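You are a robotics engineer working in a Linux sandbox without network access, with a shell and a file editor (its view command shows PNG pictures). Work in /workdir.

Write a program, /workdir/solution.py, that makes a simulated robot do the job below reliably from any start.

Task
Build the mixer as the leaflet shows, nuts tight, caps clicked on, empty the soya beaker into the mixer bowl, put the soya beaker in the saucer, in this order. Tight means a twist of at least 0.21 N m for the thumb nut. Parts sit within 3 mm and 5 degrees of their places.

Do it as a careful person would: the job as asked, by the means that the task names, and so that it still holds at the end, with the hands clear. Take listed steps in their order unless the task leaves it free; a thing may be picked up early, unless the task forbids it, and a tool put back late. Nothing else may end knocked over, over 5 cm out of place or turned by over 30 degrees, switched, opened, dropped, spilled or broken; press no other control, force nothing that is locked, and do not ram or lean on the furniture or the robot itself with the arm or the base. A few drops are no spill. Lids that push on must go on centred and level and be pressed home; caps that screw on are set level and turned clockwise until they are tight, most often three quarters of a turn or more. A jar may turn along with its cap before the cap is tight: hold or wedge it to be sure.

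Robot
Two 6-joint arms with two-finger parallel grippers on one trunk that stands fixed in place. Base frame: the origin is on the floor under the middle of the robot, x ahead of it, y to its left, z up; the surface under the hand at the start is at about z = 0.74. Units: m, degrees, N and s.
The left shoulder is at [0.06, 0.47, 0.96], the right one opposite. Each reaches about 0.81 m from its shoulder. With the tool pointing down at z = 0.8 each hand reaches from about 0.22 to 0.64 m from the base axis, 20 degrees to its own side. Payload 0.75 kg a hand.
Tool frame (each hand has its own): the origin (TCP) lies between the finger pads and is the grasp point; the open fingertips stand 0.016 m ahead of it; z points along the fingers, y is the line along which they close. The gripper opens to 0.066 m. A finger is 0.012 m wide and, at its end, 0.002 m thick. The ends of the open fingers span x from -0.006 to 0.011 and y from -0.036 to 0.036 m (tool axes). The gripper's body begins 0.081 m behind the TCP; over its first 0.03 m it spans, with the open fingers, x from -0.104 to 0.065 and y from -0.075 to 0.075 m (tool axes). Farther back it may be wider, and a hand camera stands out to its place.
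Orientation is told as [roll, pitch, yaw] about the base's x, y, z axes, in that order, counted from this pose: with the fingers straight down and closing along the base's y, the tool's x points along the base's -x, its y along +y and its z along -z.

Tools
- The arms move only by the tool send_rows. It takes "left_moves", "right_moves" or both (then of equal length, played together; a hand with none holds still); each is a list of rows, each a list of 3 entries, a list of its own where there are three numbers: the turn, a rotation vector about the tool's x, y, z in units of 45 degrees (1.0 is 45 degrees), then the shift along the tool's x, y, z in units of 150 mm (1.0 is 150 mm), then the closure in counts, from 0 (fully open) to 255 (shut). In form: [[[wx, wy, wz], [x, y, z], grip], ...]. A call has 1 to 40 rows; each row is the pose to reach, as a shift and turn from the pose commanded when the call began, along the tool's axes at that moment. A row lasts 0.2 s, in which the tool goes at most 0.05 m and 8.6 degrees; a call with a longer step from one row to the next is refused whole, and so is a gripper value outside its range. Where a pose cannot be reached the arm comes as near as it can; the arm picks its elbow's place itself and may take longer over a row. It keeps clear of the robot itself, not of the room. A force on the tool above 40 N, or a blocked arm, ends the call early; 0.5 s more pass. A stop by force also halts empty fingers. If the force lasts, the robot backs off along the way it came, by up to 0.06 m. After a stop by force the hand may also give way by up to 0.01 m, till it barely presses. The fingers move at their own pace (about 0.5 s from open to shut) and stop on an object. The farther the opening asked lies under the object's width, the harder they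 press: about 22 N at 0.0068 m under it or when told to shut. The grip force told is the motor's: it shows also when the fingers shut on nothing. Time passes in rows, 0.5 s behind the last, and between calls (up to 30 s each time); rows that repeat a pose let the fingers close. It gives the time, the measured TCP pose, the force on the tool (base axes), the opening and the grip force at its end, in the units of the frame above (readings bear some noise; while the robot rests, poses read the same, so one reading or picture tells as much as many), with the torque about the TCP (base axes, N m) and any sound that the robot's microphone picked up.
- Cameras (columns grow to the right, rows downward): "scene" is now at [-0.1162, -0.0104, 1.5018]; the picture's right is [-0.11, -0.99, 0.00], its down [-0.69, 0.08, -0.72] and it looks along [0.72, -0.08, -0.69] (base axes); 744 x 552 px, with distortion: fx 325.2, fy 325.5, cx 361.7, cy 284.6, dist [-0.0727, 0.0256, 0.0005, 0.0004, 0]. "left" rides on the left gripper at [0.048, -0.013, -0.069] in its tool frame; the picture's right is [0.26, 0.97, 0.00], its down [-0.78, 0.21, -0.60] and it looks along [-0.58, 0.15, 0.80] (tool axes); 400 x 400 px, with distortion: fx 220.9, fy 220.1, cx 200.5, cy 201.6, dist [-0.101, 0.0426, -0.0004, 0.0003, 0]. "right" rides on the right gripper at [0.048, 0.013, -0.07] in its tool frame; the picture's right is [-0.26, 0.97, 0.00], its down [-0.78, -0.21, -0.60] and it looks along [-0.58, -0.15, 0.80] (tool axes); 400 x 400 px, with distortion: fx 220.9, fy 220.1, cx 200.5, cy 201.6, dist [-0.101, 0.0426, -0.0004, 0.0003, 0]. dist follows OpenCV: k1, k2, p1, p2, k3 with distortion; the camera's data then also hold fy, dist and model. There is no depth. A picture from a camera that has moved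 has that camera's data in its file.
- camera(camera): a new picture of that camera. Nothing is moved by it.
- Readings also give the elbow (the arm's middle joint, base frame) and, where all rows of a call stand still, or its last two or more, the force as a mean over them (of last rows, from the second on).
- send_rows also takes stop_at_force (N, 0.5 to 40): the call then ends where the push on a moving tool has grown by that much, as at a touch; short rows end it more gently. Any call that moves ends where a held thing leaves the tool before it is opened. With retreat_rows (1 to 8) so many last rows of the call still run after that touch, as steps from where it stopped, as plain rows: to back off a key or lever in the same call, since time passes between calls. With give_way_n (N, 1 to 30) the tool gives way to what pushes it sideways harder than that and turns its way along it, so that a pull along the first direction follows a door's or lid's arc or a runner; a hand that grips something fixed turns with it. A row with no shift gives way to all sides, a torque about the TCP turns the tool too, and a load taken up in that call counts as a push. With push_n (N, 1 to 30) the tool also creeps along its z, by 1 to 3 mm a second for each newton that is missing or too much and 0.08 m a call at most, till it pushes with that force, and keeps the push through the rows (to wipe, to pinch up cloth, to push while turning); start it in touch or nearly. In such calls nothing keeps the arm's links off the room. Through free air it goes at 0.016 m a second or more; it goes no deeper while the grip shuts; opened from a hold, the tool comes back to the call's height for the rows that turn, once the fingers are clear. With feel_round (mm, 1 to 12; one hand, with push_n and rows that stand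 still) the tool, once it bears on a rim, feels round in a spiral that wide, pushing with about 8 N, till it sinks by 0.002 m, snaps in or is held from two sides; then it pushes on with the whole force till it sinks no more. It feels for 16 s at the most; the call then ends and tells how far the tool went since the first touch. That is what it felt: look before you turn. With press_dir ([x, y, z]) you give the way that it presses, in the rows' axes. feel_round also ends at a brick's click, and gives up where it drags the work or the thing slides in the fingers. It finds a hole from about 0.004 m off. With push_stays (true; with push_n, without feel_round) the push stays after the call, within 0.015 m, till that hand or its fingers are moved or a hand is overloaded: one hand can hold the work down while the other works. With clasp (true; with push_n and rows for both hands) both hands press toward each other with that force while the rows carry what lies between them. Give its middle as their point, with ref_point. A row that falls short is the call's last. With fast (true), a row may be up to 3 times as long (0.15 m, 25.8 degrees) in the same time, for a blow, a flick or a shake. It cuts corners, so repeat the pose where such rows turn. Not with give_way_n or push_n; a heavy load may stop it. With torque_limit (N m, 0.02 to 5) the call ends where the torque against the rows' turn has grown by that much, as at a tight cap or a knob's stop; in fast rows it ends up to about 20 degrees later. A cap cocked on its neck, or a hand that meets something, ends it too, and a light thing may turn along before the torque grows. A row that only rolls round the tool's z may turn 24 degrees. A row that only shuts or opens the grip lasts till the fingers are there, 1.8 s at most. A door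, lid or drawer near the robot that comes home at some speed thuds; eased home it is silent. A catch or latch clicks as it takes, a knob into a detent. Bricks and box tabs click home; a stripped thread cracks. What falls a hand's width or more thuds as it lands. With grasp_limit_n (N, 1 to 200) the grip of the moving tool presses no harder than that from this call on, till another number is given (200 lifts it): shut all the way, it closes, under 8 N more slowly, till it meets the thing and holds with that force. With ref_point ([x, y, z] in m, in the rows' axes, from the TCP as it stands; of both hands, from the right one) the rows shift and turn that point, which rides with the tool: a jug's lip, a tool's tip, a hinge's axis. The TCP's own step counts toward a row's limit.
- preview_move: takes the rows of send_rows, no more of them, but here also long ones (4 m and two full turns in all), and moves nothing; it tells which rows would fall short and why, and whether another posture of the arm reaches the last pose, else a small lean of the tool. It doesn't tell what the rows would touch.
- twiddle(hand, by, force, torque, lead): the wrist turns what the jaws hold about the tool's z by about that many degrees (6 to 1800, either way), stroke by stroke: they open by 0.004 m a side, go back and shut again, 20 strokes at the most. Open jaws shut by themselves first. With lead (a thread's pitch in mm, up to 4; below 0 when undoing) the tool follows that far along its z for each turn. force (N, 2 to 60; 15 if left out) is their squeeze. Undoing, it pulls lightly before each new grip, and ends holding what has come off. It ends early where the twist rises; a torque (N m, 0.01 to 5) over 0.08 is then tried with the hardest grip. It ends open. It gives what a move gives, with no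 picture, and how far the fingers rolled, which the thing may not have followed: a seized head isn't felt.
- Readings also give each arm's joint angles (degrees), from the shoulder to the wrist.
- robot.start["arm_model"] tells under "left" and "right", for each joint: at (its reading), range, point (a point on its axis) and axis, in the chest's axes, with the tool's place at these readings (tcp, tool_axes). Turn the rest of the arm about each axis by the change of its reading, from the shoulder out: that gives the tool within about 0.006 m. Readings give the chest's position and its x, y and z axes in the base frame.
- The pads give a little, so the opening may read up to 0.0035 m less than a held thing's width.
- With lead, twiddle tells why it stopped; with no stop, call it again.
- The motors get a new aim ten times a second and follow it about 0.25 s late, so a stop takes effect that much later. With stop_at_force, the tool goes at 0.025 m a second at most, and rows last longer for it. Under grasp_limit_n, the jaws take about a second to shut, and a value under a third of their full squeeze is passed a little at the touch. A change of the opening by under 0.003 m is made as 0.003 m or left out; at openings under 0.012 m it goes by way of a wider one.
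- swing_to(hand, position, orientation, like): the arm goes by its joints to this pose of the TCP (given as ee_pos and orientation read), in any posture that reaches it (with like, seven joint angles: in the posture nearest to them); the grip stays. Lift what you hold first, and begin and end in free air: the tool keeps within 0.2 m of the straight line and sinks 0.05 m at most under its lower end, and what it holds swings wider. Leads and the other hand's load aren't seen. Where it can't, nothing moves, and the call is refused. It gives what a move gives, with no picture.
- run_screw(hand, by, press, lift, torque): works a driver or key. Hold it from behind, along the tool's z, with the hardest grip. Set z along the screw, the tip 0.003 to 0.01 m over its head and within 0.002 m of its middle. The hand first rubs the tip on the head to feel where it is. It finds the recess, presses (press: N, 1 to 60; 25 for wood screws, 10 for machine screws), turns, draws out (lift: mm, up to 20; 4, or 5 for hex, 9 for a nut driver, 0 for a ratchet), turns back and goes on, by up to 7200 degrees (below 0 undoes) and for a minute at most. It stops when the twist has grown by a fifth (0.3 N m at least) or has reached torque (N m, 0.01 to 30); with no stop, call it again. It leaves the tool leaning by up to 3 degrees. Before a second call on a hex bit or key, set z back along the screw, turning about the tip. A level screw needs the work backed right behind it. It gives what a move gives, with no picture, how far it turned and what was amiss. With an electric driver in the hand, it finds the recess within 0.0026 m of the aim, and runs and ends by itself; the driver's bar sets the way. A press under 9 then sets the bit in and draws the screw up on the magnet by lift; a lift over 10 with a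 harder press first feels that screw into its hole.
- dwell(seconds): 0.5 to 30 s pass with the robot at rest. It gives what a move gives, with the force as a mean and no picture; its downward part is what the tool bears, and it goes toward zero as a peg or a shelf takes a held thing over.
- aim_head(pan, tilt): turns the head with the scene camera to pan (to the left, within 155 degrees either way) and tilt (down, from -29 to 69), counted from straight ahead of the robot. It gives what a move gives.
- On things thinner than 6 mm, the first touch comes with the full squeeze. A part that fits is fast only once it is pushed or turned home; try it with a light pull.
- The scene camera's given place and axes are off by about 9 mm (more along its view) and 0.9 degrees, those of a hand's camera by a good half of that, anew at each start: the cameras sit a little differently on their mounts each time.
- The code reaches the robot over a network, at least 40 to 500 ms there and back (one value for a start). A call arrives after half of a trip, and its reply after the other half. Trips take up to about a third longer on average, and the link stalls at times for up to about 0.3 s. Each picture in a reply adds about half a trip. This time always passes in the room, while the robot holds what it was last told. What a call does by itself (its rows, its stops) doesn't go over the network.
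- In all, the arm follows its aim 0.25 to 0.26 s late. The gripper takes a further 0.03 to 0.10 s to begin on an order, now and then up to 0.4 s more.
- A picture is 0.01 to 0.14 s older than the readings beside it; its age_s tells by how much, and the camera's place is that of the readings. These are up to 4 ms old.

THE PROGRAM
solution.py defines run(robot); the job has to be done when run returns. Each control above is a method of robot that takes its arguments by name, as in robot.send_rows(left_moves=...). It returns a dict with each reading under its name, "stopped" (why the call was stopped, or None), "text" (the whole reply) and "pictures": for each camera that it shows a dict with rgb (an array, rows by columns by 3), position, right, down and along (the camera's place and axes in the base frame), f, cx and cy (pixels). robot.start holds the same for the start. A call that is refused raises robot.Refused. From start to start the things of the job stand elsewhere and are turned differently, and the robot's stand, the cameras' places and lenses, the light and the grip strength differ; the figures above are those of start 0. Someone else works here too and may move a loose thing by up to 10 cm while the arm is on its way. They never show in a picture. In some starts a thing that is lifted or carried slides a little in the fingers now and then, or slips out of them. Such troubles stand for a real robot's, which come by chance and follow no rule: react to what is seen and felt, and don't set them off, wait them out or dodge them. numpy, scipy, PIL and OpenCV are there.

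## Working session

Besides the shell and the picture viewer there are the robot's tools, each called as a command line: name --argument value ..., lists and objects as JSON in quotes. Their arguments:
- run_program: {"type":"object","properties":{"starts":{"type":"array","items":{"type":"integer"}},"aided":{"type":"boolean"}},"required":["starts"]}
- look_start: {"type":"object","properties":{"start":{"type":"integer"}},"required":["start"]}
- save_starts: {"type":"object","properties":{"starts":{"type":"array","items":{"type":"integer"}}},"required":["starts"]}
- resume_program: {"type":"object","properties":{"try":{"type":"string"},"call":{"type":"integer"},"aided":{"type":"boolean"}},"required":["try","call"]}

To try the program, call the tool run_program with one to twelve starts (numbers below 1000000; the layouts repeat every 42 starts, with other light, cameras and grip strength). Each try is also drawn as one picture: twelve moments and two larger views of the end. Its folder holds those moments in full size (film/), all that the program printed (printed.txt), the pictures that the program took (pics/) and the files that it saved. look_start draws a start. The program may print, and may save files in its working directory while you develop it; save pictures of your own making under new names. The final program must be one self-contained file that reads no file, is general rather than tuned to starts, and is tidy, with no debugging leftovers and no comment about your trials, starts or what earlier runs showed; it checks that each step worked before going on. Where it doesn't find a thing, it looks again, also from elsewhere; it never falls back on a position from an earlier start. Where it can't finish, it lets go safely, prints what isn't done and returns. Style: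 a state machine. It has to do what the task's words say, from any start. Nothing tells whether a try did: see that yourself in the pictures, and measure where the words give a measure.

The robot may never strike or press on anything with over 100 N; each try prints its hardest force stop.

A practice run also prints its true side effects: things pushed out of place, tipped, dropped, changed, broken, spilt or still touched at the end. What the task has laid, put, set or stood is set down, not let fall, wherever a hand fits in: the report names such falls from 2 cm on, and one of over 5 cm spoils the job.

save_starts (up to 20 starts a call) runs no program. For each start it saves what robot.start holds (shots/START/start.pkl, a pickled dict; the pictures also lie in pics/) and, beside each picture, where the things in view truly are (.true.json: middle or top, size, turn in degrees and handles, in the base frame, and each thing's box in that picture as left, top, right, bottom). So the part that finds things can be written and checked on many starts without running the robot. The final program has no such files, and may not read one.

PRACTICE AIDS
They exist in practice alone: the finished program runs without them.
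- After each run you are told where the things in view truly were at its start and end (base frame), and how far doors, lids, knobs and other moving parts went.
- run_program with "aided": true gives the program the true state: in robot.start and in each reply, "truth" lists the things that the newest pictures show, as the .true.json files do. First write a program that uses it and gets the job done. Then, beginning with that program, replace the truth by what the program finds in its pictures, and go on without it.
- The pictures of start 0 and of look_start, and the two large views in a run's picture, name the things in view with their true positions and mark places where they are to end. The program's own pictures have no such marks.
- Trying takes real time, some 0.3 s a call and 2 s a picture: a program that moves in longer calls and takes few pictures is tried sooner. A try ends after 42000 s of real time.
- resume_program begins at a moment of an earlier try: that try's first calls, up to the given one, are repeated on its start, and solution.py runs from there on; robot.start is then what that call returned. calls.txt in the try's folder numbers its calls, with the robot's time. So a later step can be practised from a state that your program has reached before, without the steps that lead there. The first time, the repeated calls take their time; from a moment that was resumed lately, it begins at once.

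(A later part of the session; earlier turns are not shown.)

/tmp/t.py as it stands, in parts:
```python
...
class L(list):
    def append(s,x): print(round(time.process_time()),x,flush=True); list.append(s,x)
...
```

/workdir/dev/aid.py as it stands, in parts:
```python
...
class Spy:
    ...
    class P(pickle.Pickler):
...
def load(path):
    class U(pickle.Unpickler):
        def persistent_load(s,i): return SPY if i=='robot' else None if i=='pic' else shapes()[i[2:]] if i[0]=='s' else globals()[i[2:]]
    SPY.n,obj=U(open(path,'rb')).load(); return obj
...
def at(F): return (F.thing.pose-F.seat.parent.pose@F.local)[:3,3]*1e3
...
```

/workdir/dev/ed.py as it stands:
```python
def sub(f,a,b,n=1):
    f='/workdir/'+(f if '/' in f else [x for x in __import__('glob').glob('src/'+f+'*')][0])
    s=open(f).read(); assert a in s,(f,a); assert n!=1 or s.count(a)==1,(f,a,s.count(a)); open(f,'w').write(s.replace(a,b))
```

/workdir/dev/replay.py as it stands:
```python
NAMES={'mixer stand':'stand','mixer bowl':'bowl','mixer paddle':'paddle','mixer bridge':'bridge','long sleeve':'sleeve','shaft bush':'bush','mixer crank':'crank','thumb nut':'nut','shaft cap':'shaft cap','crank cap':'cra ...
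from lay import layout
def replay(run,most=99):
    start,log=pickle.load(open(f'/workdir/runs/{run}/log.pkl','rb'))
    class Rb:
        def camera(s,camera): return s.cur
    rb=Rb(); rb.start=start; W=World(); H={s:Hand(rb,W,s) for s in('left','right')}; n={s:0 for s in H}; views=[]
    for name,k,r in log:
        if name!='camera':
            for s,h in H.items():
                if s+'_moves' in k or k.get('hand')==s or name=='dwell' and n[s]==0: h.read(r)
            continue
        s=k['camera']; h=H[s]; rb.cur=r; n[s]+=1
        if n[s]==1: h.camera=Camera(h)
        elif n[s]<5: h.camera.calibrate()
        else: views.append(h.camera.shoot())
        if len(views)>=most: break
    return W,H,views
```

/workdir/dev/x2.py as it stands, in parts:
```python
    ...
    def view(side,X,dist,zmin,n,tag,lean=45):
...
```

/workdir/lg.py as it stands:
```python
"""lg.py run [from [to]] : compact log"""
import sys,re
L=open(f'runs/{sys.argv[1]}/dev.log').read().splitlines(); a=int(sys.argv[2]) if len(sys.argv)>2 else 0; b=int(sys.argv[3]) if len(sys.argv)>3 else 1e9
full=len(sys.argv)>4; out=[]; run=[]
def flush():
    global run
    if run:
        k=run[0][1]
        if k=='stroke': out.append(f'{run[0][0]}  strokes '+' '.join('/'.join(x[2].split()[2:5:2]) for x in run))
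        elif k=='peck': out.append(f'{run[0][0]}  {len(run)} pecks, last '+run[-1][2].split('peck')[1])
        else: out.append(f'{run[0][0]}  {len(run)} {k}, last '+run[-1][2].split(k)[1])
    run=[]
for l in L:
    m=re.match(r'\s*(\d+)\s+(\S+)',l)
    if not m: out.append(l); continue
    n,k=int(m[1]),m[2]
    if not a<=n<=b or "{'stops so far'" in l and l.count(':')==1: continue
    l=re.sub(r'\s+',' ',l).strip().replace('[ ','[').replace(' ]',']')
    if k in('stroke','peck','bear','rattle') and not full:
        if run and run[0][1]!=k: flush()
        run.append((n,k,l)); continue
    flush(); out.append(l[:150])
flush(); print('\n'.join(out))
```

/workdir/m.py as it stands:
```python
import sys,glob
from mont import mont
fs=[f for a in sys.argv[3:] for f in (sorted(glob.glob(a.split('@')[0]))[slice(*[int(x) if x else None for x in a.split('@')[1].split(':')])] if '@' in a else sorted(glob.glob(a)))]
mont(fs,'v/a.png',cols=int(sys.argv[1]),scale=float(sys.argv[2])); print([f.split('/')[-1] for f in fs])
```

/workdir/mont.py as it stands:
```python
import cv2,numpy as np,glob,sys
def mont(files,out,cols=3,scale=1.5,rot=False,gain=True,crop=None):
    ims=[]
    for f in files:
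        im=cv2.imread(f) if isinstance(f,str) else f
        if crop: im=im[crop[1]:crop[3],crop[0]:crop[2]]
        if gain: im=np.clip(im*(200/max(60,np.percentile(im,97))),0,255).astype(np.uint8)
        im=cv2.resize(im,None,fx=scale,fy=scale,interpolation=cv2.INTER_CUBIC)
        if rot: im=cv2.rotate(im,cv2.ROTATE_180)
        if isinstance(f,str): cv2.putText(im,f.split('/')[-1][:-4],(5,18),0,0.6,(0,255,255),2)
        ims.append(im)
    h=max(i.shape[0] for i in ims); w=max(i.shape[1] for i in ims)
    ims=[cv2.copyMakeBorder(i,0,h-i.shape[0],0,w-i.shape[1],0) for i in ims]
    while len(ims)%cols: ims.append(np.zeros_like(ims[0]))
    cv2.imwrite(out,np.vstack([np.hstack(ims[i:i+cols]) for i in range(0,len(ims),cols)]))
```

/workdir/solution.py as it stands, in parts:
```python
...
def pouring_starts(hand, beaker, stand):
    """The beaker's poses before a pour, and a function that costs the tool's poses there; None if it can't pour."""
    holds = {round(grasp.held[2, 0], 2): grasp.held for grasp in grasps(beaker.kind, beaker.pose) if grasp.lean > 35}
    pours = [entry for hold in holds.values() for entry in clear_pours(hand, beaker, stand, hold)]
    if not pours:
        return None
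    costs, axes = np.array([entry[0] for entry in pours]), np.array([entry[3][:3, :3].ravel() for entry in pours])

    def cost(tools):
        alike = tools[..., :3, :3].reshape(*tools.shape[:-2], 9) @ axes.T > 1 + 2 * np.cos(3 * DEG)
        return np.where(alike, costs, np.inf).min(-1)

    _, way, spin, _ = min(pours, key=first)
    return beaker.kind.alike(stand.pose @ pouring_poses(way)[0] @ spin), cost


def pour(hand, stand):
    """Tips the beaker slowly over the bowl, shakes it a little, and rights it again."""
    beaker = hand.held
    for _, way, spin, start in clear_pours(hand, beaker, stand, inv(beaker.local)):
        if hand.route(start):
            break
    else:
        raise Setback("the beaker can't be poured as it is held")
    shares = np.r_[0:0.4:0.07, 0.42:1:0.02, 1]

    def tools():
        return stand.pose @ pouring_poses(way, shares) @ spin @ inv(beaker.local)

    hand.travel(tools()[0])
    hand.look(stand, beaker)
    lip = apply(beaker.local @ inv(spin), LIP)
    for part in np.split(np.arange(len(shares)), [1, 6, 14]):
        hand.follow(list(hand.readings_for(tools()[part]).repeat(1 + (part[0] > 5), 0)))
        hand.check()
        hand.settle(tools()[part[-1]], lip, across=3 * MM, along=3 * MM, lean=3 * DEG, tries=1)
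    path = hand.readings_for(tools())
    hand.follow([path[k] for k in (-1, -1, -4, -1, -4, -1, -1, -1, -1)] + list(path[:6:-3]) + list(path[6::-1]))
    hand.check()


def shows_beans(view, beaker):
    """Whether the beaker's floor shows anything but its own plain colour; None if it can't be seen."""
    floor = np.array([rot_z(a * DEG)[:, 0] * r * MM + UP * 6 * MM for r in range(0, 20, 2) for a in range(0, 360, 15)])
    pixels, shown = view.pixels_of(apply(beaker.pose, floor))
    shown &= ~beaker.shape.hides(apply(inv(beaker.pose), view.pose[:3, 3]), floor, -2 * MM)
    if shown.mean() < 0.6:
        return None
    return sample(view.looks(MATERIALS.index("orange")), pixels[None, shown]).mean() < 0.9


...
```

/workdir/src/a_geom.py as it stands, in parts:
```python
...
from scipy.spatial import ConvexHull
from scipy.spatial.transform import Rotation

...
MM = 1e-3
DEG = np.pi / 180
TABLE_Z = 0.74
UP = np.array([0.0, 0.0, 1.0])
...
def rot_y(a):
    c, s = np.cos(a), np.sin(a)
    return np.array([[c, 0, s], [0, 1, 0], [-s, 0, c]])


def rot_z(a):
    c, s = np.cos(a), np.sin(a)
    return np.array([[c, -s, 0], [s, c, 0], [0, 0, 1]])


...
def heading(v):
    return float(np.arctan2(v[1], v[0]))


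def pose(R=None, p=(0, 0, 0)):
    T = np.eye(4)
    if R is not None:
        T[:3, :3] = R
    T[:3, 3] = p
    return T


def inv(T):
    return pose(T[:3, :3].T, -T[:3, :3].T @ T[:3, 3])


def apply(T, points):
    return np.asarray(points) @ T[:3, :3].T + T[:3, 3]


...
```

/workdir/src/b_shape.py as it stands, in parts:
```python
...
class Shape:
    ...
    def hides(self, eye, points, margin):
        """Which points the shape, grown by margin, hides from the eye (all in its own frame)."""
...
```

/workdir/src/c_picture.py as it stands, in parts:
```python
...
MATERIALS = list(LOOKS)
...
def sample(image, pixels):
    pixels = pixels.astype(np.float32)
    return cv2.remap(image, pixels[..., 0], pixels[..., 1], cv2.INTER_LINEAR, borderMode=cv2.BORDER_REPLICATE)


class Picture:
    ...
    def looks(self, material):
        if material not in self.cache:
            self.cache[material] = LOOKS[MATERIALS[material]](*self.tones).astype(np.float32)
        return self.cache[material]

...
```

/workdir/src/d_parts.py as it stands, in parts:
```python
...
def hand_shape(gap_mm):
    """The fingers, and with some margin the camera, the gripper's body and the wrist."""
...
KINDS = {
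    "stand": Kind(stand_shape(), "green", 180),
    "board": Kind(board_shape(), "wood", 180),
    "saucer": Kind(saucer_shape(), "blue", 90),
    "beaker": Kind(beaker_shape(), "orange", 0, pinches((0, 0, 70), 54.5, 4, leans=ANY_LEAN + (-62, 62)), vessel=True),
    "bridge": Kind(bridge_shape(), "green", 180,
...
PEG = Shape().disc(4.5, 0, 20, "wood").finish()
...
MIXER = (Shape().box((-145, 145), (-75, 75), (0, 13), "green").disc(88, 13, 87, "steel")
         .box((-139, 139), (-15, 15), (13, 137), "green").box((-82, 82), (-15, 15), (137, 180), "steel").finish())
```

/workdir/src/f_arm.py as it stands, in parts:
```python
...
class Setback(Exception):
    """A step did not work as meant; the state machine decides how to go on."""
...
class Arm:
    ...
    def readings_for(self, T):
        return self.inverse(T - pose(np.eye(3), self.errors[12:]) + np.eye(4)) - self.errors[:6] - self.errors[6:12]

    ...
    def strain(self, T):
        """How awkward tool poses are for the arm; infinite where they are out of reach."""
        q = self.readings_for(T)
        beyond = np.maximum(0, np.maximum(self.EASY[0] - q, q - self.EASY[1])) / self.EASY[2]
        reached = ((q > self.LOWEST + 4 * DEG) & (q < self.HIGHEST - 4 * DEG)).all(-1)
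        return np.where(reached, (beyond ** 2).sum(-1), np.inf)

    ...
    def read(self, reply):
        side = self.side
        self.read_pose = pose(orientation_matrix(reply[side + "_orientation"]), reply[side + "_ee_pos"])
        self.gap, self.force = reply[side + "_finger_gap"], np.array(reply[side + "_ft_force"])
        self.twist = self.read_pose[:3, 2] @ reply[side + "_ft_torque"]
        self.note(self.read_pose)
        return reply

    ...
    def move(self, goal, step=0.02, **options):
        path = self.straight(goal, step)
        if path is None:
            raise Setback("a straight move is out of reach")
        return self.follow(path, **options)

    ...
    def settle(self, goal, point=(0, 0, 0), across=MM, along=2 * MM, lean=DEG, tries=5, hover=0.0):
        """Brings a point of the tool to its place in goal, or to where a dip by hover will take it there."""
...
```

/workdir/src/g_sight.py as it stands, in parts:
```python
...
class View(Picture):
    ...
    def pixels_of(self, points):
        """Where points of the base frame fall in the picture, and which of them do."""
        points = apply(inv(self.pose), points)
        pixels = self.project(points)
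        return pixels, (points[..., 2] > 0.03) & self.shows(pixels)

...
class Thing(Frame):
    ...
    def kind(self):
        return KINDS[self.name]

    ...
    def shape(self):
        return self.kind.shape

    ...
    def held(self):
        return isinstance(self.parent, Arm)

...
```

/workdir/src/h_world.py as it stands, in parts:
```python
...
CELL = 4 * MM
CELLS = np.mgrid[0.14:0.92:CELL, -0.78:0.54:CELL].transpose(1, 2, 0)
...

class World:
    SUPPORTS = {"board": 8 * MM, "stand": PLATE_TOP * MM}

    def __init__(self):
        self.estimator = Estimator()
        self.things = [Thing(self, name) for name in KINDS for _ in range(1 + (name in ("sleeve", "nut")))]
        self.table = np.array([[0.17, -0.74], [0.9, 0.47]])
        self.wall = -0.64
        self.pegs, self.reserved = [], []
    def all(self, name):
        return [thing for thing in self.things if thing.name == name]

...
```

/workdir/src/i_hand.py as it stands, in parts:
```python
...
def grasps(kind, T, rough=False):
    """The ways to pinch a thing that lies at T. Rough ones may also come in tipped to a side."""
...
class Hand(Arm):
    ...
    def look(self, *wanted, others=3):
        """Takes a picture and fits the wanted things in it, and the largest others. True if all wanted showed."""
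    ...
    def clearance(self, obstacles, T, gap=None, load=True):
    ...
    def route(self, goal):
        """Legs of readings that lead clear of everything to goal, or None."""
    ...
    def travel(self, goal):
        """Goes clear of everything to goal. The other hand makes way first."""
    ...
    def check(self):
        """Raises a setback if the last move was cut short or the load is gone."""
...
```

```bash
cd /workdir && cat src/b_shape.py; sed -n 60,116p src/a_geom.py
```

```text
# ---------------------------------------------------------------------------
# Shapes: unions of convex solids, with the edges that a camera can see
# ---------------------------------------------------------------------------

class Shape:
    """A rigid shape, built in millimetres from convex polyhedra and turned pieces."""

    def __init__(self, step=1.0):
        self.step = step
        self.pieces = []
        self.markings = []
        self.cones = []
        self.solids = []
        self.corners = []
        self.faces = []

    def _edge(self, points, tangent, n1, n2, material, bevel, crease):
        count = len(points)
        spacing = norm(points[1] - points[0]) if count > 1 else self.step
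        self.pieces.append(np.column_stack(
            [points * MM] + [np.broadcast_to(v, (count, 3)) for v in (tangent, n1, n2)] +
            [np.full(count, v) for v in (spacing * MM, bevel * MM, MATERIALS.index(material),
                                         crease, len(self.pieces))]))

    def _solid(self, points, hollow=False):
        hull = ConvexHull(points * MM)
        self.faces += list(hull.points[hull.simplices[(hull.equations[:, 2] < 0.99) | (not hollow)]])
        planes = hull.equations[np.unique(np.round(hull.equations, 5) + 0.0, axis=0, return_index=True)[1]]
        self.solids.append((planes[np.argsort(-planes[:, 2])], hollow))
        self.corners.append(points * MM)

    def hull(self, points, material, bevel=0.0, creases=False):
        points = np.array(points, float)
        self._solid(points)
        hull = ConvexHull(points)
        for i, (face, neighbours) in enumerate(zip(hull.simplices, hull.neighbors)):
            for k, j in enumerate(neighbours):
                n1, n2 = hull.equations[i, :3], hull.equations[j, :3]
                if material and j > i and n1 @ n2 < 0.995:
                    a, b = points[np.delete(face, k)]
                    count = max(2, int(norm(b - a) / self.step))
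                    along = (np.arange(count) + 0.5)[:, None] / count
                    self._edge(a + along * (b - a), unit(b - a), n1, n2, material, bevel, creases)
        return self

    def box(self, x, y, z, material, **style):
        return self.hull([(a, b, c) for a in x for b in y for c in z], material, **style)

    def turned(self, profile, material, x=0.0, bevel=0.0, creases=(), solid=True, hollow=False):
        """profile: (radius, z) points from the underside outwards, up and inwards again."""
        profile = np.array(profile, float)
        centre = np.array([x, 0.0, 0.0])
        sides = unit(np.diff(profile, axis=0)[:, ::-1] * [1, -1])
        for k in range(1, len(profile) - 1):
            r, z = profile[k]
            count = max(24, int(2 * np.pi * r / self.step))
            a = np.arange(count) * 2 * np.pi / count
            out = np.column_stack([np.cos(a), np.sin(a), 0 * a])
            n1, n2 = (out * s[0] + UP * s[1] for s in sides[k - 1:k + 1])
            self._edge(centre + out * r + UP * z, cross(UP, out), n1, n2, material, bevel, k in creases)
            if not solid:
                self.markings.append(len(self.pieces) - 1)
        for (low, high), side in zip(zip(profile, profile[1:]), sides):
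            if side[0] > 0.3:
                self.cones.append((centre * MM, low * MM, high * MM, side, MATERIALS.index(material)))
        if solid:
            a = np.arange(16) * np.pi / 8
            self._solid(np.vstack([centre + np.column_stack([r * np.cos(a), r * np.sin(a), z + 0 * a])
                                   for r, z in profile if r > 0]), hollow)
        return self

    def disc(self, radius, low, high, material, chamfer=(0, 0), **style):
        """An upright cylinder; chamfer is how much narrower its top is, and from how far down."""
        top = [(radius, high - chamfer[1]), (radius - chamfer[0], high)] if chamfer[0] else [(radius, high)]
        return self.turned([(0, low), (radius, low)] + top + [(0, high)], material, **style)

    def hole(self, radius, z, material, facing=1, x=0.0):
        """Marks the mouth of a round hole in a face that looks up (1) or down (-1)."""
        profile = [(radius + 3, z), (radius, z), (radius, z - 3 * facing)][::facing]
        return self.turned(profile, material, x=x, creases=(1,), solid=False)

    def square_hole(self, half, z, material):
        along = np.linspace(-0.8, 0.8, 10) * half
        for R in map(rot_z, np.arange(4) * np.pi / 2):
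            points = np.column_stack([0 * along + half, along, 0 * along + z]) @ R.T
            self._edge(points, R[:, 1], UP, -R[:, 0], material, 0, True)
            self.markings.append(len(self.pieces) - 1)
        return self

    def finish(self):
        """Drops the edge samples that lie in the joints between solids."""
        edges = np.vstack(self.pieces)
        keep = np.ones(len(edges), bool)
        for sign in (1, -1):
            probe = edges[:, :3] + sign * 0.4 * MM * (edges[:, 6:9] - edges[:, 9:12])
            for planes, hollow in self.solids:
                if not hollow:
                    keep &= (probe @ planes[:, :3].T + planes[:, 3]).max(1) > -0.1 * MM
        self.edges = edges[keep | np.isin(edges[:, 16], self.markings)]
        self.corners = np.vstack(self.corners)
        self.centre = (self.corners.min(0) + self.corners.max(0)) / 2
        self.radius = np.linalg.norm(self.corners - self.centre, axis=1).max()
        self.planes = np.vstack([planes for planes, _ in self.solids])
        self.first_planes = np.cumsum([0] + [len(planes) for planes, _ in self.solids[:-1]])
        return self

    def cloud(self):
        """Points all over the surface."""
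        spacing = np.clip(self.radius / 18, 2.5 * MM, 12 * MM)
        points = []
        for a, b, c in self.faces:
            count = int(max(norm(a - b), norm(b - c), norm(c - a)) / spacing * 1.5) + 1
            u, v = np.mgrid[0:count + 1, 0:count + 1].reshape(2, -1, 1) / count
            points.append((a + u * (b - a) + v * (c - a))[(u + v)[:, 0] < 1.001])
        points = np.vstack([self.corners] + points)
        return points[np.unique(np.round(points / spacing / [1, 1, 0.7]), axis=0, return_index=True)[1]]

    def distance(self, points, most):
        """A lower bound of how near the points (in its own frame) come, up to most."""
        near = ((points > self.corners.min(0) - most) & (points < self.corners.max(0) + most)).all(1)
        if not near.any():
            return most
        beyond = points[near] @ self.planes[:, :3].T + self.planes[:, 3]
        return min(most, np.maximum.reduceat(beyond, self.first_planes, axis=1).min())

    def outline(self, eye):
        """Edge samples that face the eye: point, tangent, outward, spacing, material, crease, id."""
        E = self.edges
        view = unit(eye - E[:, :3])
        f1, f2 = (view * E[:, 6:9]).sum(1), (view * E[:, 9:12]).sum(1)
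        rim = f1 * f2 < 0
        crease = (np.minimum(f1, f2) > 0.2) & (E[:, 15] > 0)
        E, view, crease = E[rim | crease], view[rim | crease], crease[rim | crease]
        middle = E[:, 6:9] + E[:, 9:12]
        out = unit(cross(E[:, 3:6], view))
        out *= np.sign((out * middle).sum(1, keepdims=True))
        inset = middle / (1.05 + (E[:, 6:9] * E[:, 9:12]).sum(1, keepdims=True))
        points = E[:, :3] + E[:, 13:14] * (np.where(crease[:, None], unit(middle), out) - inset)
        rows = [np.column_stack([points, E[:, 3:6], out, E[:, 12], E[:, 14], crease, E[:, 16]])]
        for k, (centre, low, high, side, material) in enumerate(self.cones):
            d = eye - centre
            cosine = (side @ low - side[1] * d[2]) / (side[0] * max(np.hypot(d[0], d[1]), 1e-6))
            if abs(cosine) < 0.99:
                count = max(1, int(norm(high - low) / (self.step * MM)))
                r, z = (low + (np.arange(count) + 0.5)[:, None] / count * (high - low)).T
                for a in heading(d) + np.arccos(cosine) * np.array([1, -1]):
                    radial = np.array([np.cos(a), np.sin(a), 0])
                    fixed = np.r_[UP * side[0] - radial * side[1], radial * side[0] + UP * side[1],
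                                  norm(high - low) / count, material, 0, -1 - k]
                    rows.append(np.column_stack([centre + np.outer(r, radial) + np.outer(z, UP),
                                                 np.tile(fixed, (count, 1))]))
        return np.vstack(rows)

    def hides(self, eye, points, margin):
        """Which points the shape, grown by margin, hides from the eye (all in its own frame)."""
        hidden = np.zeros(len(points), bool)
        ray = points - eye
        t = np.clip(ray @ (self.centre - eye) / (ray * ray).sum(1), 0, 1)
        near = np.linalg.norm(eye + t[:, None] * ray - self.centre, axis=1) < self.radius + abs(margin)
        if not near.any():
            return hidden
        for planes, hollow in self.solids:
            start = planes[:, :3] @ eye + planes[:, 3] - margin
            rate = ray[near] @ planes[:, :3].T
            t = -start / np.where(np.abs(rate) < 1e-12, 1e-12, rate)
            entry = np.where(rate < 0, t, -np.inf)
            leave = np.where(rate >= 0, t, np.inf).min(1)
            hit = np.maximum(entry.max(1), 0) < np.minimum(leave, 1)
            if hollow:
                hit &= ~((leave > 1) & ((entry.argmax(1) == 0) | (entry.max(1) < 0)))
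            hidden[near] |= hit
        return hidden
    return np.array([[c, -s, 0], [s, c, 0], [0, 0, 1]])


def rot_exp(w):
    return cv2.Rodrigues(np.asarray(w, float))[0]


def rot_log(R):
    return Rotation.from_matrix(R).as_rotvec()


def rot_between(a, b):
    """The smallest rotation that takes direction a to direction b."""
    a, b = unit(a), unit(b)
    return rot_exp(unit(cross(a, b)) * np.arctan2(norm(cross(a, b)), a @ b))


def angle_between(a, b):
    return float(np.arccos(np.clip(unit(a) @ unit(b), -1, 1)))


def heading(v):
    return float(np.arctan2(v[1], v[0]))


def pose(R=None, p=(0, 0, 0)):
    T = np.eye(4)
    if R is not None:
        T[:3, :3] = R
    T[:3, 3] = p
    return T


def inv(T):
    return pose(T[:3, :3].T, -T[:3, :3].T @ T[:3, 3])


def apply(T, points):
    return np.asarray(points) @ T[:3, :3].T + T[:3, 3]


def nudged(T, d):
    """T shifted by d[:3] and turned by d[3:] about its own origin, in its parent's axes."""
    return pose(rot_exp(d[3:]) @ T[:3, :3], T[:3, 3] + d[:3])


def pose_gap(A, B):
    """The nudge that takes B to A."""
    return np.r_[A[:3, 3] - B[:3, 3], rot_log(A[:3, :3] @ B[:3, :3].T)]


def twist_map(R, origin):
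    """Maps a nudge about origin, told in the axes R, to a twist about the base origin."""
    A = np.zeros((6, 6))
    A[:3, :3] = A[3:, 3:] = R
    A[:3, 3:] = skew(origin) @ R
    return A
```

```bash
cd /workdir && cp -r src old/src_046 && cat > src/m_pour.py <<'E'
# ---------------------------------------------------------------------------
# Pouring from the beaker into the bowl, beside the bridge
# ---------------------------------------------------------------------------

TILTS = np.array([0, 20, 40, 58, 75, 92, 108, 123, 138]) * DEG
LIP = np.array([27.9, 0, 85]) * MM
SPINS = np.array([pose(rot_z(angle * DEG)) for angle in range(0, 360, 15)])


def tipped_poses(tilt):
    """The beaker's poses on the stand at a tilt, its lip over the bowl and its x toward the lip, with their costs."""
    poses, costs = [], []
    for side, toward, height in itertools.product((1, -1), SPINS[:, :3, :3], np.arange(98, 200, 11) * MM):
        outward, R = toward[1, 0] * side, toward @ rot_y(tilt)
        lip = np.array([-0.022 * toward[0, 0], side * (0.05 - 0.009 * outward), height])
        if tilt < 70 * DEG or height < 0.15:
            poses.append(pose(R, lip - R @ LIP))
            costs.append((12 * (height - 0.098) + 0.3 * max(outward, 0)) * (0.15 + (tilt > 70 * DEG)))
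    return np.array(poses), np.array(costs)


def pours(hand, beaker, stand, hold):
    """Ways to tip the beaker from upright to well over, found from the last tilt backwards.
    Best first, and one for each heading of the tool: their costs and the tool's poses."""
    relief, onward = Relief(beaker.world.obstacles(beaker)), None
    for tilt in TILTS[::-1]:
        poses, costs = tipped_poses(tilt)
        clear = relief.headroom(beaker.shape, stand.pose @ poses) > 5 * MM
        tools = (stand.pose @ poses[clear, None] @ SPINS @ hold).reshape(-1, 4, 4)
        costs, q = costs[clear].repeat(len(SPINS)) + hand.strain(tools) / len(TILTS), hand.readings_for(tools)
        some = np.flatnonzero(costs < 2)
        if onward:
            later_costs, later_q, later = onward
            jumps = cdist(q[some], later_q, "chebyshev")
            apart = cdist(tools[some, :3, 3], later[:, 0, :3, 3])
            sums = np.where((jumps < 42 * DEG) & (apart < 0.04), later_costs + 0.3 * jumps ** 2 + 2 * apart, np.inf)
            costs[some] += sums.min(1)
            follower = dict(zip(some, sums.argmin(1)))
        some = some[np.argsort(costs[some])[:np.isfinite(costs[some]).sum()]]
        some = some[relief.headroom(hand_shape(56), tools[some]) > 7 * MM][:600]
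        if not len(some):
            return []
        ways = np.array([[tools[k], *later[follower[k]]] for k in some]) if onward else tools[some, None]
        onward = costs[some], q[some], ways
    facings = [round(heading(way[0, :, 1]) / (15 * DEG)) for way in ways]
    return [(costs[some[k]], ways[k]) for k in sorted(np.unique(facings, return_index=True)[1])]


def pouring_starts(hand, beaker, stand):
    """The beaker's poses before a pour, and a function that costs the tool's poses there; None if it can't pour."""
    holds = {round(grasp.held[2, 0], 2): grasp.held for grasp in grasps(beaker.kind, beaker.pose) if grasp.lean > 35}
    found = [(cost, way[0], hold) for hold in holds.values() for cost, way in pours(hand, beaker, stand, hold)]
    if not found:
        return None
    costs, axes = np.array([entry[0] for entry in found]), np.array([entry[1][:3, :3].ravel() for entry in found])

    def cost(tools):
        alike = tools[..., :3, :3].reshape(*tools.shape[:-2], 9) @ axes.T > 1 + 2 * np.cos(3 * DEG)
        return np.where(alike, costs, np.inf).min(-1)

    _, start, hold = min(found, key=first)
    return beaker.kind.alike(start @ inv(hold)), cost


def pour(hand, stand):
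    """Tips the beaker slowly over the bowl, rocks it a little, and rights it again."""
    beaker, obstacles = hand.held, hand.world.obstacles()
    for _, way in pours(hand, beaker, stand, inv(beaker.local)):
        if all(hand.clearance(obstacles, T, load=False) > 4 * MM for T in way) and hand.route(way[0]):
            break
    else:
        raise Setback("the beaker can't be poured as it is held")
    on_stand = inv(stand.pose) @ way @ beaker.local
    hand.travel(way[0])
    hand.look(stand, beaker)
    way = stand.pose @ on_stand @ inv(beaker.local)
    for tilt, T in zip(TILTS, way):
        hand.move(T, 0.012 if tilt < 70 * DEG else 0.004)
        hand.check()
        hand.settle(T, across=3 * MM, along=3 * MM, lean=3 * DEG, tries=1)
        hand.poured(tilt)
    for T in way[[-2, -1, -2, -1]].tolist() + way[-2::-1].tolist():
        hand.move(np.array(T), 0.025)
        hand.check()
        hand.poured(-1)


def shows_beans(view, beaker):
    """Whether the beaker's floor shows anything but its own plain colour; None if it can't be seen."""
    floor = np.array([rot_z(a * DEG)[:, 0] * r * MM + UP * 6 * MM for r in range(0, 20, 2) for a in range(0, 360, 15)])
    pixels, shown = view.pixels_of(apply(beaker.pose, floor))
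    shown &= ~beaker.shape.hides(apply(inv(beaker.pose), view.pose[:3, 3]), floor, -2 * MM)
    if shown.mean() < 0.6:
        return None
    return sample(view.looks(MATERIALS.index("orange")), pixels[None, shown]).mean() < 0.9
E
python - <<'E'
exec(open('dev/ed.py').read())
sub('a_geom','from scipy.spatial.transform','from scipy.spatial.distance import cdist\nfrom scipy.spatial.transform')
sub('h_world','class World:','''class Relief:
    """A map of how high the obstacles reach, to try many poses of a shape at once."""

    def __init__(self, obstacles):
        heights = np.full(CELLS.shape[:2], TABLE_Z)
        heights[(CELLS[..., 0] < 0.2) | (CELLS[..., 1] < obstacles.wall)] = 1.0
        for _, _, cloud in obstacles.clouds:
            np.maximum.at(heights, self.cells(cloud), cloud[:, 2])
        self.heights = cv2.dilate(heights, cv2.getStructuringElement(cv2.MORPH_ELLIPSE, (5, 5)))

    @staticmethod
    def cells(points):
        return tuple(np.clip(np.round((points[..., k] - CELLS[0, 0, k]) / CELL).astype(int), 0, CELLS.shape[k] - 1)
                     for k in (0, 1))

    def headroom(self, shape, poses):
        rooms = []
        for some in np.array_split(poses, len(poses) // 200 + 1):
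            points = shape.cloud[::2] @ some[:, :3, :3].transpose(0, 2, 1) + some[:, None, :3, 3]
            rooms.append((points[..., 2] - self.heights[self.cells(points)]).min(1))
        return np.concatenate(rooms)


class World:''')
sub('d_parts','ANY_LEAN + (-62, 62))','ANY_LEAN + (-61, 61, -68, 68))')
E
cat > dev/ck.py <<'E'
exec(open('/workdir/dev/lib.py').read())
def loadck(run,n):
    sh={**{n:k.shape for n,k in KINDS.items()},'PEG':PEG,'MIXER':MIXER}
    class U(pickle.Unpickler):
        def persistent_load(s,i): return None if i in('robot','pic') else sh[i[2:]] if i[0]=='s' else globals()[i[2:]]
    return U(open(f'/workdir/runs/{run}/ck/{n:04d}.pkl','rb')).load()[1]
E
cat > t42.py <<'E'
exec(open('/workdir/dev/ck.py').read())
job=loadck('046_start7',1373); b=job.beaker; print(len(hand_shape(56).cloud),len(b.shape.cloud))
holds = {round(grasp.held[2, 0], 2): grasp.held for grasp in grasps(b.kind, b.pose) if grasp.lean > 35}
for hand in job.hands:
    for k,h in sorted(holds.items()):
        t=time.time(); P=pours(hand,b,job.stand,h)
        print(hand.side,k,'t %.1f'%(time.time()-t),len(P),[round(p[0],1) for p in P[:6]])
        if P and P[0][0]<3.5:
            for T in P[0][1][::4]: B=inv(job.stand.pose)@T@inv(h); print('     ',(hand.readings_for(T)/DEG).round(),(apply(B,[0,0,.085])*1e3).round(),round(heading(B[:,2])/DEG))
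E
python t42.py
```

```text
3314 3345
left -0.93 t 0.3 0 []
left -0.87 t 0.1 0 []
left -0.8 t 0.1 0 []
left -0.71 t 0.0 0 []
left -0.62 t 0.0 0 []
left 0.62 t 0.0 0 []
left 0.71 t 0.0 0 []
left 0.8 t 0.2 4 [np.float64(3.9), np.float64(4.0), np.float64(4.1), np.float64(4.2)]
left 0.87 t 0.2 3 [np.float64(3.4), np.float64(3.5), np.float64(3.6)]
      [ -43.   56.   50.  -61.   37. -100.] [-25. -82. 175.] -34
      [-43.  62.  45. -76.  40.  -3.] [-25. -58. 158.] 30
      [ -43.   60.   59. -109.   52.   98.] [ -1. -50. 150.] 0
left 0.93 t 0.2 3 [np.float64(3.0), np.float64(3.0), np.float64(3.1)]
      [-38.  59.  48. -73.  55. -83.] [ -0. -87. 175.] -50
      [-45.  60.  46. -52.  36. -23.] [-21. -61. 136.] 45
      [-42.  60.  54. -96.  51.  86.] [ -1. -50. 150.] 0
right -0.93 t 0.4 8 [np.float64(2.2), np.float64(2.2), np.float64(2.2), np.float64(2.2), np.float64(2.3), np.float64(2.3)]
      [  21.   32.   98.   62.   89. -135.] [ 13.  86. 186.] -177
      [ 31.  18. 115.  60.  48. -22.] [ 21.  61. 136.] -135
      [ 23.  26. 125. 107.  64.   7.] [  1.  53. 139.] 165
right -0.87 t 0.5 8 [np.float64(2.4), np.float64(2.4), np.float64(2.4), np.float64(2.4), np.float64(2.4), np.float64(2.5)]
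      [  21.   23.  110.   66.   73. -131.] [ 13.  86. 186.] 168
      [ 29.  21. 121.  85.  50. -43.] [ 25.  58. 136.] -150
      [ 22.  31. 123. 108.  72.   4.] [  1.  53. 139.] 165
right -0.8 t 0.5 13 [np.float64(2.9), np.float64(2.9), np.float64(2.9), np.float64(2.9), np.float64(2.9), np.float64(3.0)]
      [  27.   14.  119.   70.   54. -121.] [ 25.  82. 186.] 154
      [ 31.  20. 123.  92.  46. -40.] [ 28.  54. 136.] -165
      [ 25.  33. 131. 128.  79.  -8.] [  1.  56. 139.] 150
right -0.71 t 0.4 17 [np.float64(3.5), np.float64(3.5), np.float64(3.5), np.float64(3.5), np.float64(3.5), np.float64(3.6)]
      [  33.   14.  114.   59.   49. -107.] [ 43.  68. 186.] 154
      [ 28.  24. 117.  83.  54. -33.] [ 28.  54. 136.] -165
      [ 22.  37. 124. 117.  85.  15.] [  1.  58. 139.] 135
right -0.62 t 0.1 0 []
right 0.62 t 0.0 0 []
right 0.71 t 0.3 8 [np.float64(4.0), np.float64(4.0), np.float64(4.1), np.float64(4.3), np.float64(4.3), np.float64(4.3)]
right 0.8 t 0.3 2 [np.float64(3.1), np.float64(3.2)]
      [ 66.  46.  59. -40. 111. -51.] [ 48.  60. 197.] -19
      [  39.   23.   99.   30.   56. -130.] [ 28.  54. 136.] -165
      [  19.   34.  115.   96.   81. -150.] [  1.  56. 150.] 150
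right 0.87 t 0.3 6 [np.float64(2.9), np.float64(2.9), np.float64(3.0), np.float64(3.0), np.float64(3.0), np.float64(3.1)]
      [ 21.  23. 110.  66.  73.  49.] [ 13.  86. 186.] 163
      [ 29.  21. 121.  85.  50. 136.] [ 25.  58. 136.] -150
      [ 24.  32. 128. 124.  83. 159.] [  1.  50. 161.] 180
right 0.93 t 0.5 7 [np.float64(2.2), np.float64(2.3), np.float64(2.3), np.float64(2.4), np.float64(2.7), np.float64(2.7)]
      [18. 52. 61. 67. 86. 65.] [-48. -60. 175.] 163
      [33. 49. 54. 30. 72. -5.] [ -0. -66. 125.] 90
      [  24.   58.   50.   68.   97. -102.] [  1. -47. 161.] 165
```

```bash
cd /workdir && sed -n 95,237p src/c_picture.py; sed -n 1,86p src/e_estimator.py | grep -n "def \|class " 
```

```text
        return self.cache[material, scale]


class Contour:
    """The visible edges of a shape at pose T in the camera's frame, as they fall in a picture."""

    def __init__(self, picture, shape, T, blockers=(), most=220):
        eye = inv(T)[:3, 3]
        rows = shape.outline(eye)
        points = apply(T, rows[:, :3])
        pixels = picture.project(points)
        run = picture.project(points + rows[:, 3:6] @ T[:3, :3].T * 1e-4) - pixels
        length = np.linalg.norm(run, axis=1) * rows[:, 9] / 1e-4
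        length *= (points[:, 2] > 0.02) & picture.shows(pixels)
        spacing = max(1.3, length.sum() / (1.6 * most))
        pick = np.flatnonzero(np.diff(np.r_[0.5, 0.5 + np.cumsum(length) / spacing].astype(int)))
        if len(pick):
            beside = rows[pick, :3] + rows[pick, 6:9] * 0.6 * MM
            hidden = shape.hides(eye, beside + unit(eye - beside) * MM, 0.0)
            for other, at, margin in blockers:
                back = inv(at)
                lifted = points[pick] - unit(points[pick]) * (3 * margin + MM)
                hidden |= other.hides(back[:3, 3], apply(back, lifted), margin)
            pick = pick[~hidden]
        rows, self.points, self.pixels = rows[pick], points[pick], pixels[pick]
        self.count = len(pick)
        self.weight = np.maximum(length[pick], spacing)
        self.material, self.crease, self.edge = rows[:, 10].astype(int), rows[:, 11] > 0, rows[:, 12]
        pull = np.stack([picture.project(self.points + d * 1e-5) - self.pixels for d in np.eye(3)], 2) / 1e-5
        self.normal = unit(run[pick][:, ::-1] * [1, -1])
        outward = np.einsum("nij,nj->ni", pull, rows[:, 6:9] @ T[:3, :3].T)
        self.normal *= np.sign((self.normal * outward).sum(1, keepdims=True))
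        self.motion = np.concatenate([pull, cross((self.points - T[:3, 3])[:, None], pull)], 2)
        self.jacobian = np.einsum("ni,nij->nj", self.normal, self.motion)


class Fit:
    """A shape's pose in a picture, with the information on it and how well the edges bear it out."""
    REACH = np.arange(-7, 7.1, 0.5)
    SCALES = (1.0, 2.0, 4.0, 8.0)
    FEWEST = 10

    def __init__(self, picture, shape, prior, spread, blockers=(), seed=0):
        self.picture, self.shape, self.blockers = picture, shape, blockers
        self.prior, self.stiffness = prior, np.linalg.inv(spread + 1e-12 * np.eye(6))
        self.pose, self.support, self.likeness, self.length, self.surprise = prior, 0.0, 0.0, 0.0, 0.0
        self.rng = np.random.default_rng(seed)
        start = self.search(spread)
        if start is not None:
            self.refine(start)

    def contour(self, T, most=220):
        contour = Contour(self.picture, self.shape, T, self.blockers, most)
        return contour if contour.count >= self.FEWEST else None

    def search(self, spread):
        """A random search that narrows from the prior's spread down to about a pixel."""
        T, contour = self.prior, self.contour(self.prior, 90)
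        if contour is None:
            return None
        moves = np.einsum("nia,nib->ab", contour.motion, contour.motion) / contour.count
        width = np.sqrt(np.trace(moves @ spread))
        size = np.sqrt(contour.pixels.var(0).sum())
        cloud, turn = spread * 1.7, 0
        while width > 1.0:
            scale = max(s for s in self.SCALES if s <= max(1.0, min(width / 2.5, size / 2.5)))
            count = int(np.clip(25 * (width / scale) ** 2, 350, 4000))
            tries = self.rng.standard_normal((count, 6)) @ np.linalg.cholesky(cloud + 1e-14 * np.eye(6)).T
            tries[0] = 0
            off = tries + pose_gap(T, self.prior)
            cost = 0.5 * ((off @ self.stiffness) * off).sum(1)
            T = nudged(T, tries[np.argmax(30 * self.scores(contour, tries, scale) - cost)])
            width, turn = min(width * 0.6, 3 * scale), turn + 1
            cloud = np.linalg.inv(self.stiffness + 3 * moves / width ** 2)
            if turn % 2:
                contour, anchor = self.contour(T, 90), T
                if contour is None:
                    return None
            else:
                contour.pixels = contour.pixels + contour.motion @ pose_gap(T, anchor)
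        return T

    def scores(self, contour, tries, scale):
        pixels = contour.pixels + (tries @ contour.motion.reshape(-1, 6).T).reshape(len(tries), -1, 2)
        nx, ny = contour.normal.T
        share = np.where(contour.crease, 0.0, 0.65)
        taste = np.column_stack([share * nx, share * ny, 0.5 * (nx * nx - ny * ny), nx * ny])
        answer = np.zeros(pixels.shape[:2])
        for material in np.unique(contour.material):
            these = contour.material == material
            field = sample(self.picture.edge_field(material, scale), pixels[:, these])
            answer[:, these] = np.einsum("tnc,nc->tn", field, taste[these])
        answer = np.where(self.picture.shows(pixels, 1), np.clip(answer, -0.2, 1.0), 0.15)
        return answer @ contour.weight / contour.weight.sum()

    def profiles(self, contour):
        """Along each normal: the strength of an edge, and the material's look inside and outside it."""
        pixels = contour.pixels[:, None] + contour.normal[:, None] * self.REACH[:, None]
        colour = sample(self.picture.level, pixels)
        change = np.sqrt(((colour[:, 4:-2] - colour[:, 2:-4]) ** 2).mean(2))
        strength = change / (0.012 + 0.03 * colour[:, 3:-3].mean(2))
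        look = np.zeros(pixels.shape[:2])
        for material in np.unique(contour.material):
            these = contour.material == material
            look[these] = sample(self.picture.looks(material), pixels[these])
        inner, outer = look[:, :-6], look[:, 6:]
        gate = np.where(contour.crease[:, None], 0.5, 0.25 + 0.75 * np.clip(inner - outer, 0, 1))
        shape = change * np.sqrt(gate)
        peak = (shape[:, 1:-1] >= shape[:, :-2]) & (shape[:, 1:-1] > shape[:, 2:])
        bend = np.minimum(shape[:, 2:] + shape[:, :-2] - 2 * shape[:, 1:-1], -1e-9)
        place = self.REACH[4:-4] + np.clip(0.25 * (shape[:, :-2] - shape[:, 2:]) / bend, -0.25, 0.25)
        trust = (soft(strength, 0.5, 2.0) * (0.6 + 0.4 * soft(strength, 2.0, 10.0)))[:, 1:-1] * peak
        return place, trust, gate[:, 1:-1], inner[:, 1:-1]

    def refine(self, T):
        for windows in ((2.0, 1.4, 1.0), (1.0, 0.7, 0.7)):
            contour = self.contour(T)
            if contour is None:
                return
            place, trust, gate, inner = self.profiles(contour)
            J, rows = contour.jacobian, np.arange(contour.count)
            apart = np.linalg.norm(contour.pixels[:, None] - contour.pixels, axis=2)
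            model_error = 0.12 * MM * self.picture.focal[0] / contour.points[:, 2].mean()
            shared = (0.2 ** 2 * (1 + contour.normal @ contour.normal.T) + (0.25 ** 2 + model_error ** 2) *
                      (contour.edge[:, None] == contour.edge) * np.exp(-apart / 25))
            step, off = np.zeros(6), pose_gap(T, self.prior)
            for window in windows:
                miss = place - (J @ step)[:, None]
                vote = trust * gate / (1 + (miss / (1.5 * window)) ** 2) ** 2
                best = vote.argmax(1)
                found, weight = place[rows, best], vote[rows, best]
                solved = np.linalg.solve(shared + np.diag((0.5 * window) ** 2 / (weight + 1e-6)), J)
                self.information, pull = J.T @ solved, solved.T @ found
                step = np.linalg.solve(self.information + self.stiffness, pull - self.stiffness @ off)
            T = nudged(T, step)
        self.pose, self.pull = T, pull - self.information @ step
        miss = np.abs(place - (J @ step)[:, None])
        share = contour.weight / contour.weight.sum()
        self.support = share @ (soft(trust, 0.1, 0.5) * soft(miss, 1.6, 0.8)).max(1)
        self.likeness = share @ inner[rows, miss.argmin(1)]
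        self.length = contour.weight.sum()
        self.surprise = float(np.sqrt((off + step) @ self.stiffness @ (off + step)))
        self.seen, self.found, self.votes = contour, found, weight
5:def variances(shift_mm, turn_deg):
9:class Estimator:
12:    def __init__(self):
17:    def enrol(self, member, covariance):
24:    def locate(self):
27:    def spread(self, A):
30:    def correct(self, A, information, pull):
39:    def replace(self, index, A):
46:class Frame:
49:    def __init__(self, estimator, parent, local, covariance):
53:    def shift(self, step):
56:    def locate(self):
64:    def pose(self):
67:    def attach(self, parent):
72:    def loosen(self, covariance):
75:    def reset(self, parent, local, covariance):
81:def relative(frame, viewer):
```

```bash
cd /workdir && python lg.py 046_start0 0 260 full | grep -v "==" | cut -c1-135 | head -120
```

```text
39 pick bridge right cost 1.1 lean 0 w 42 [345.6 -87.5 745.2] -> [584. -528. 740.]
50 gap 41.0 in hand [-2.1 -0.2 1.3] turn [0.3 -0.4 0.1]
65 make_out shaft cap True 1.30 axis [-0. 0. 10.]
65 pick shaft cap right cost 0.4 lean 0 w 18 [417.8 -92.4 747.8] -> [488. -504. 740.]
75 gap 16.8 in hand [-1.7 -0.2 0.6] turn [0.4 -0.7 0.]
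94 bear [0. 0. 0.] at [584.3 99.5 821.9] read [26.7 -10.3 0.5] gap 7.8
95 bear [-2.9 -2.1 0.] at [579.7 100.6 821.9] read [29.9 -4.2 0.5] gap 7.8
96 bear [-5.8 -4.6 0.] at [574.3 101.7 821.2] read [28. 2.1 -0.1] gap 7.8
97 bear [-8.4 -7.6 0.] at [567.2 102.2 820.4] read [26.9 8.2 0.7] gap 8.0
98 bear [-10.6 -11.1 0.] at [558.7 103.8 818.1] read [30.8 8.6 0.6] gap 8.3
99 !! {'stopped': 'stopped in row 4 (left hand): the arm was blocked; the commanded pose is now the measured one', 'stops so far': 1, '
99 bear [-12.2 -15.3 0.] at [551.7 104.7 816.6] read [-13.1 7.9 -1.4] gap 8.4
102 pull left 1.0 [-67.6 -18.1] [555.4 -26. 74.9] want [520.9 -48.4 90.3] guess [538.2 -18.2 84.1]
106 pick paddle right cost 1.0 lean 0 w 12 [560.9 -300. 806.6] -> [536. -348. 740.]
119 gap 11.1 in hand [-0. -0.7 -0.2] turn [0.5 -0. -0.]
136 bear [0. 0. 0.] at [524.2 -147.5 823.] read [9.8 19.2 0.4] gap 7.8
137 bear [1.1 -4.1 0.] at [523.4 -149.5 823.] read [9.6 26.2 -0.1] gap 7.8
138 bear [2.4 -8. 0.] at [522.9 -153.4 822.5] read [9.8 32.7 0.2] gap 7.8
139 bear [4. -11.3 0.] at [522.7 -158.8 822.2] read [3.8 30.1 0.7] gap 7.8
140 bear [5.7 -14.2 0.] at [521.8 -163.8 821.8] read [-0.6 31.8 -0.1] gap 7.8
141 !! {'stopped': 'stopped in row 4 (right hand): the arm was blocked; the commanded pose is now the measured one', 'stops so far': 2,
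141 bear [8. -17.1 0.] at [521. -167.2 821.5] read [-1.8 -2.5 -0.5] gap 7.8
144 pull right -1.0 [25.9 -96.6] [536.9 -22.1 83.2] want [546.8 -117.8 90.6] guess [533.8 -42.4 83.1]
157 bear [0. 0. 0.] at [517.3 -168.2 798.6] read [11.8 21.4 -3.5] gap 6.0
158 bear [1.1 -4.3 0.] at [517. -168.7 798.2] read [12. 26.4 0.3] gap 6.0
159 bear [2.2 -8.4 0.] at [517.8 -179.2 798.3] read [2.5 21. -0.5] gap 4.5
160 bear [3.2 -10.3 0.] at [517.4 -184. 797.7] read [3.8 28.1 0.6] gap 4.4
161 !! {'stopped': 'stopped in row 4 (right hand): the force on the tool passed its limit at 40 N (the readings are from after the stop
161 bear [4.8 -13.4 0.] at [516.7 -186.6 797.6] read [-3.7 -2.6 -0.8] gap 4.3
164 pull right -1.0 [18.1 -67.6] [532.5 -42.4 82.9] want [538.6 -109.1 88.4] guess [531.8 -62.6 83.3]
176 bear [0. 0. 0.] at [515.1 -182.4 824.8] read [-5.8 10.6 3.] gap 7.8
177 bear [2.1 -3.8 0.] at [515.1 -182.7 824.8] read [-3.2 17.8 1.5] gap 7.8
178 bear [4.2 -7.6 0.] at [515. -182.7 824.9] read [-4.3 22.2 -0.1] gap 7.8
179 bear [6.4 -11.5 0.] at [515.4 -184.6 825.1] read [-8.1 22.6 0.1] gap 7.8
180 bear [8.5 -14.9 0.] at [515.4 -184.9 825.3] read [-1.2 31.8 -1.] gap 7.8
181 !! {'stopped': 'stopped in row 4 (right hand): the arm was blocked; the commanded pose is now the measured one', 'stops so far': '4
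181 bear [10.8 -18.6 0.] at [515.4 -186.5 825.7] read [-4. -1.9 0.8] gap 7.8
184 pull right -1.0 [35. -60.6] [528.8 -60.3 82.1] want [543.9 -119.7 91.2] guess [528.5 -63.5 82.4]
196 bear [0. 0. 0.] at [516.6 -185.5 822.4] read [-25.1 -5.3 0.6] gap 7.9
197 bear [2.9 -2. 0.] at [527.8 -189.1 821.] read [-16.9 0.8 -4.2] gap 7.8
198 bear [4.1 -3.7 0.] at [531.7 -191.2 822.3] read [-15.8 3.7 -6.4] gap 7.9
199 bear [4.6 -5.1 0.] at [533.8 -192.3 822.9] read [-18.4 4.5 -2.9] gap 7.9
202 pull right -1.0 [21.7 -12.5] [528.3 -63.3 82.6] want [538.3 -74.8 88.] guess [538.7 -70.1 87.9]
215 bear [0. 0. 0.] at [543.9 53.8 798.3] read [25.2 -11.8 0.9] gap 7.9
216 bear [-3.5 -2.3 0.] at [540. 54.2 798.5] read [27.5 -7. -0.2] gap 7.9
217 bear [-6.4 -4.8 0.] at [536.2 54.2 798.2] read [29. -0.5 1.4] gap 7.8
218 bear [-9. -7.6 0.] at [534.1 54.3 798.1] read [25.5 5.6 -0.1] gap 7.8
219 bear [-11.8 -10.8 0.] at [531.1 53.7 798.] read [29.7 6.2 1.8] gap 7.9
220 !! {'stopped': 'stopped in row 4 (left hand): the arm was blocked; the commanded pose is now the measured one', 'stops so far': '5,
220 bear [-14.2 -14.1 0.] at [527.6 53.8 797.2] read [0.6 -1.5 0.4] gap 8.0
223 pull left 1.0 [-155.9 -90.] [539.3 -69.5 87.7] want [466.7 -132. 128.8] guess [531.5 -68.9 91.8]
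235 bear [0. 0. 0.] at [526.6 53.4 800.3] read [24.4 -9. -0.3] gap 7.9
236 bear [-3.7 -2.2 0.] at [520.2 54.3 799.1] read [17.8 1.8 -0.5] gap 7.8
237 bear [-6.1 -4.6 0.] at [516. 53.3 798.7] read [22.3 4.4 1.6] gap 7.8
238 bear [-8.5 -7.4 0.] at [513.8 52.7 798.5] read [29.4 3.7 1.6] gap 7.8
239 bear [-11.2 -10.5 0.] at [508.4 51.5 797.4] read [27.3 7.7 0.3] gap 7.9
240 !! {'stopped': 'stopped in row 4 (left hand): the arm was blocked; the commanded pose is now the measured one', 'stops so far': '6,
240 bear [-13.2 -13.5 0.] at [505.5 51.3 796.5] read [0. -1.1 0.2] gap 7.9
243 pull left 1.0 [-155.9 -90.] [530.9 -69.4 91.6] want [457.1 -125.5 133.2] guess [520.4 -70.5 96.8]
255 bear [0. 0. 0.] at [511.3 46.5 797.2] read [-20.7 10.8 1.1] gap 5.7
256 bear [3.1 1.2 0.] at [520.3 45. 798.5] read [-18.1 5. -6.9] gap 4.3
257 bear [5.4 2.7 0.] at [526.7 47.1 798.8] read [-18.2 0.7 -6.3] gap 4.4
260 pull left 1.0 [25. 0.] [519.8 -69.1 96.6] want [531.8 -69.9 90.7] guess [530.4 -74.6 91.5]
```

```bash
cd /workdir && cat > t43.py <<'E'
exec(open('/workdir/dev/ck.py').read())
L=pickle.load(open('runs/046_start7/looks.pkl','rb'))
l=[x for x in L if x['n']==290][0]
print([ (t['name'],{k:v for k,v in t.items() if k not in('name','box')}) for t in l['truth'] if 'sleeve' in t['name'] or 'stand' in t['name']])
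E
python t43.py; python lg.py 046_start7 281 382 full | cut -c1-100;  python m.py 3 0.62 runs/046_start7/look/0283.jpg runs/046_start7/look/0285.jpg runs/046_start7/look/0343.jpg runs/046_start7/look/0530.jpg runs/046_start7/look/0556.jpg runs/046_start7/look/0765.jpg
```

```text
[('mixer stand', {'centre': [0.433, -0.116, 0.808], 'size': [0.29, 0.15, 0.137], 'yaw': -51.0, 'tilt': 0, 'foot_top_z': [0.74, 0.877]}), ('long sleeve', {'centre': [0.338, -0.285, 0.795], 'size': [0.02, 0.02, 0.095], 'yaw': -90.0, 'tilt': 0, 'foot_top_z': [0.748, 0.843]}), ('long sleeve', {'centre': [0.354, -0.02, 0.931], 'size': [0.02, 0.02, 0.095], 'yaw': -46.0, 'tilt': 2, 'foot_top_z': [0.883, 0.979]})]
281 gap 17.6 in hand [-1.5 -1.9 1.1] turn [1.7 -1.6 0.]
281 == fit (fit the sleeve) t 621
288 peck off [0. 0.] at [-0.4 -0.5 121.6]
294 peck off [0. 0.] at [-0.4 -0.7 121.5]
298 peck off [1.2 0.] at [1.1 -1.2 121.5]
305 peck off [-1.2 0.] at [0.1 -0.8 121.3]
309 peck off [0.6 1.] at [1.1 0.7 121.4]
312 peck off [-0.6 -1.] at [0.2 -0.1 121.3]
317 peck off [-0.6 1.] at [-1.4 -0.2 121.5]
323 peck off [0.6 -1.] at [0.7 -1.4 121.3]
329 peck off [0. 0.] at [-2.1 0.1 121.6]
335 peck off [2. 1.1] at [1.2 1. 121.5]
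341 peck off [-2.2 0.6] at [-3.3 1.1 121.1]
346 peck off [1.2 -2.] at [1.1 -2.3 123.5]
352 peck off [0.6 2.2] at [-0.1 2.1 120.]
357 peck off [-2. -1.1] at [-2.1 -0.9 121.1]
363 peck off [2.2 -0.6] at [2.7 1.4 122.4]
370 peck off [-1.2 2.] at [-0.8 2.2 119.2]
382 let go at [-0.1 2.2 -2.3] seen True [-0.3 0.4 0.2]
382 == check_seat (fit the sleeve) t 824
['0283.jpg', '0285.jpg', '0343.jpg', '0530.jpg', '0556.jpg', '0765.jpg']
```

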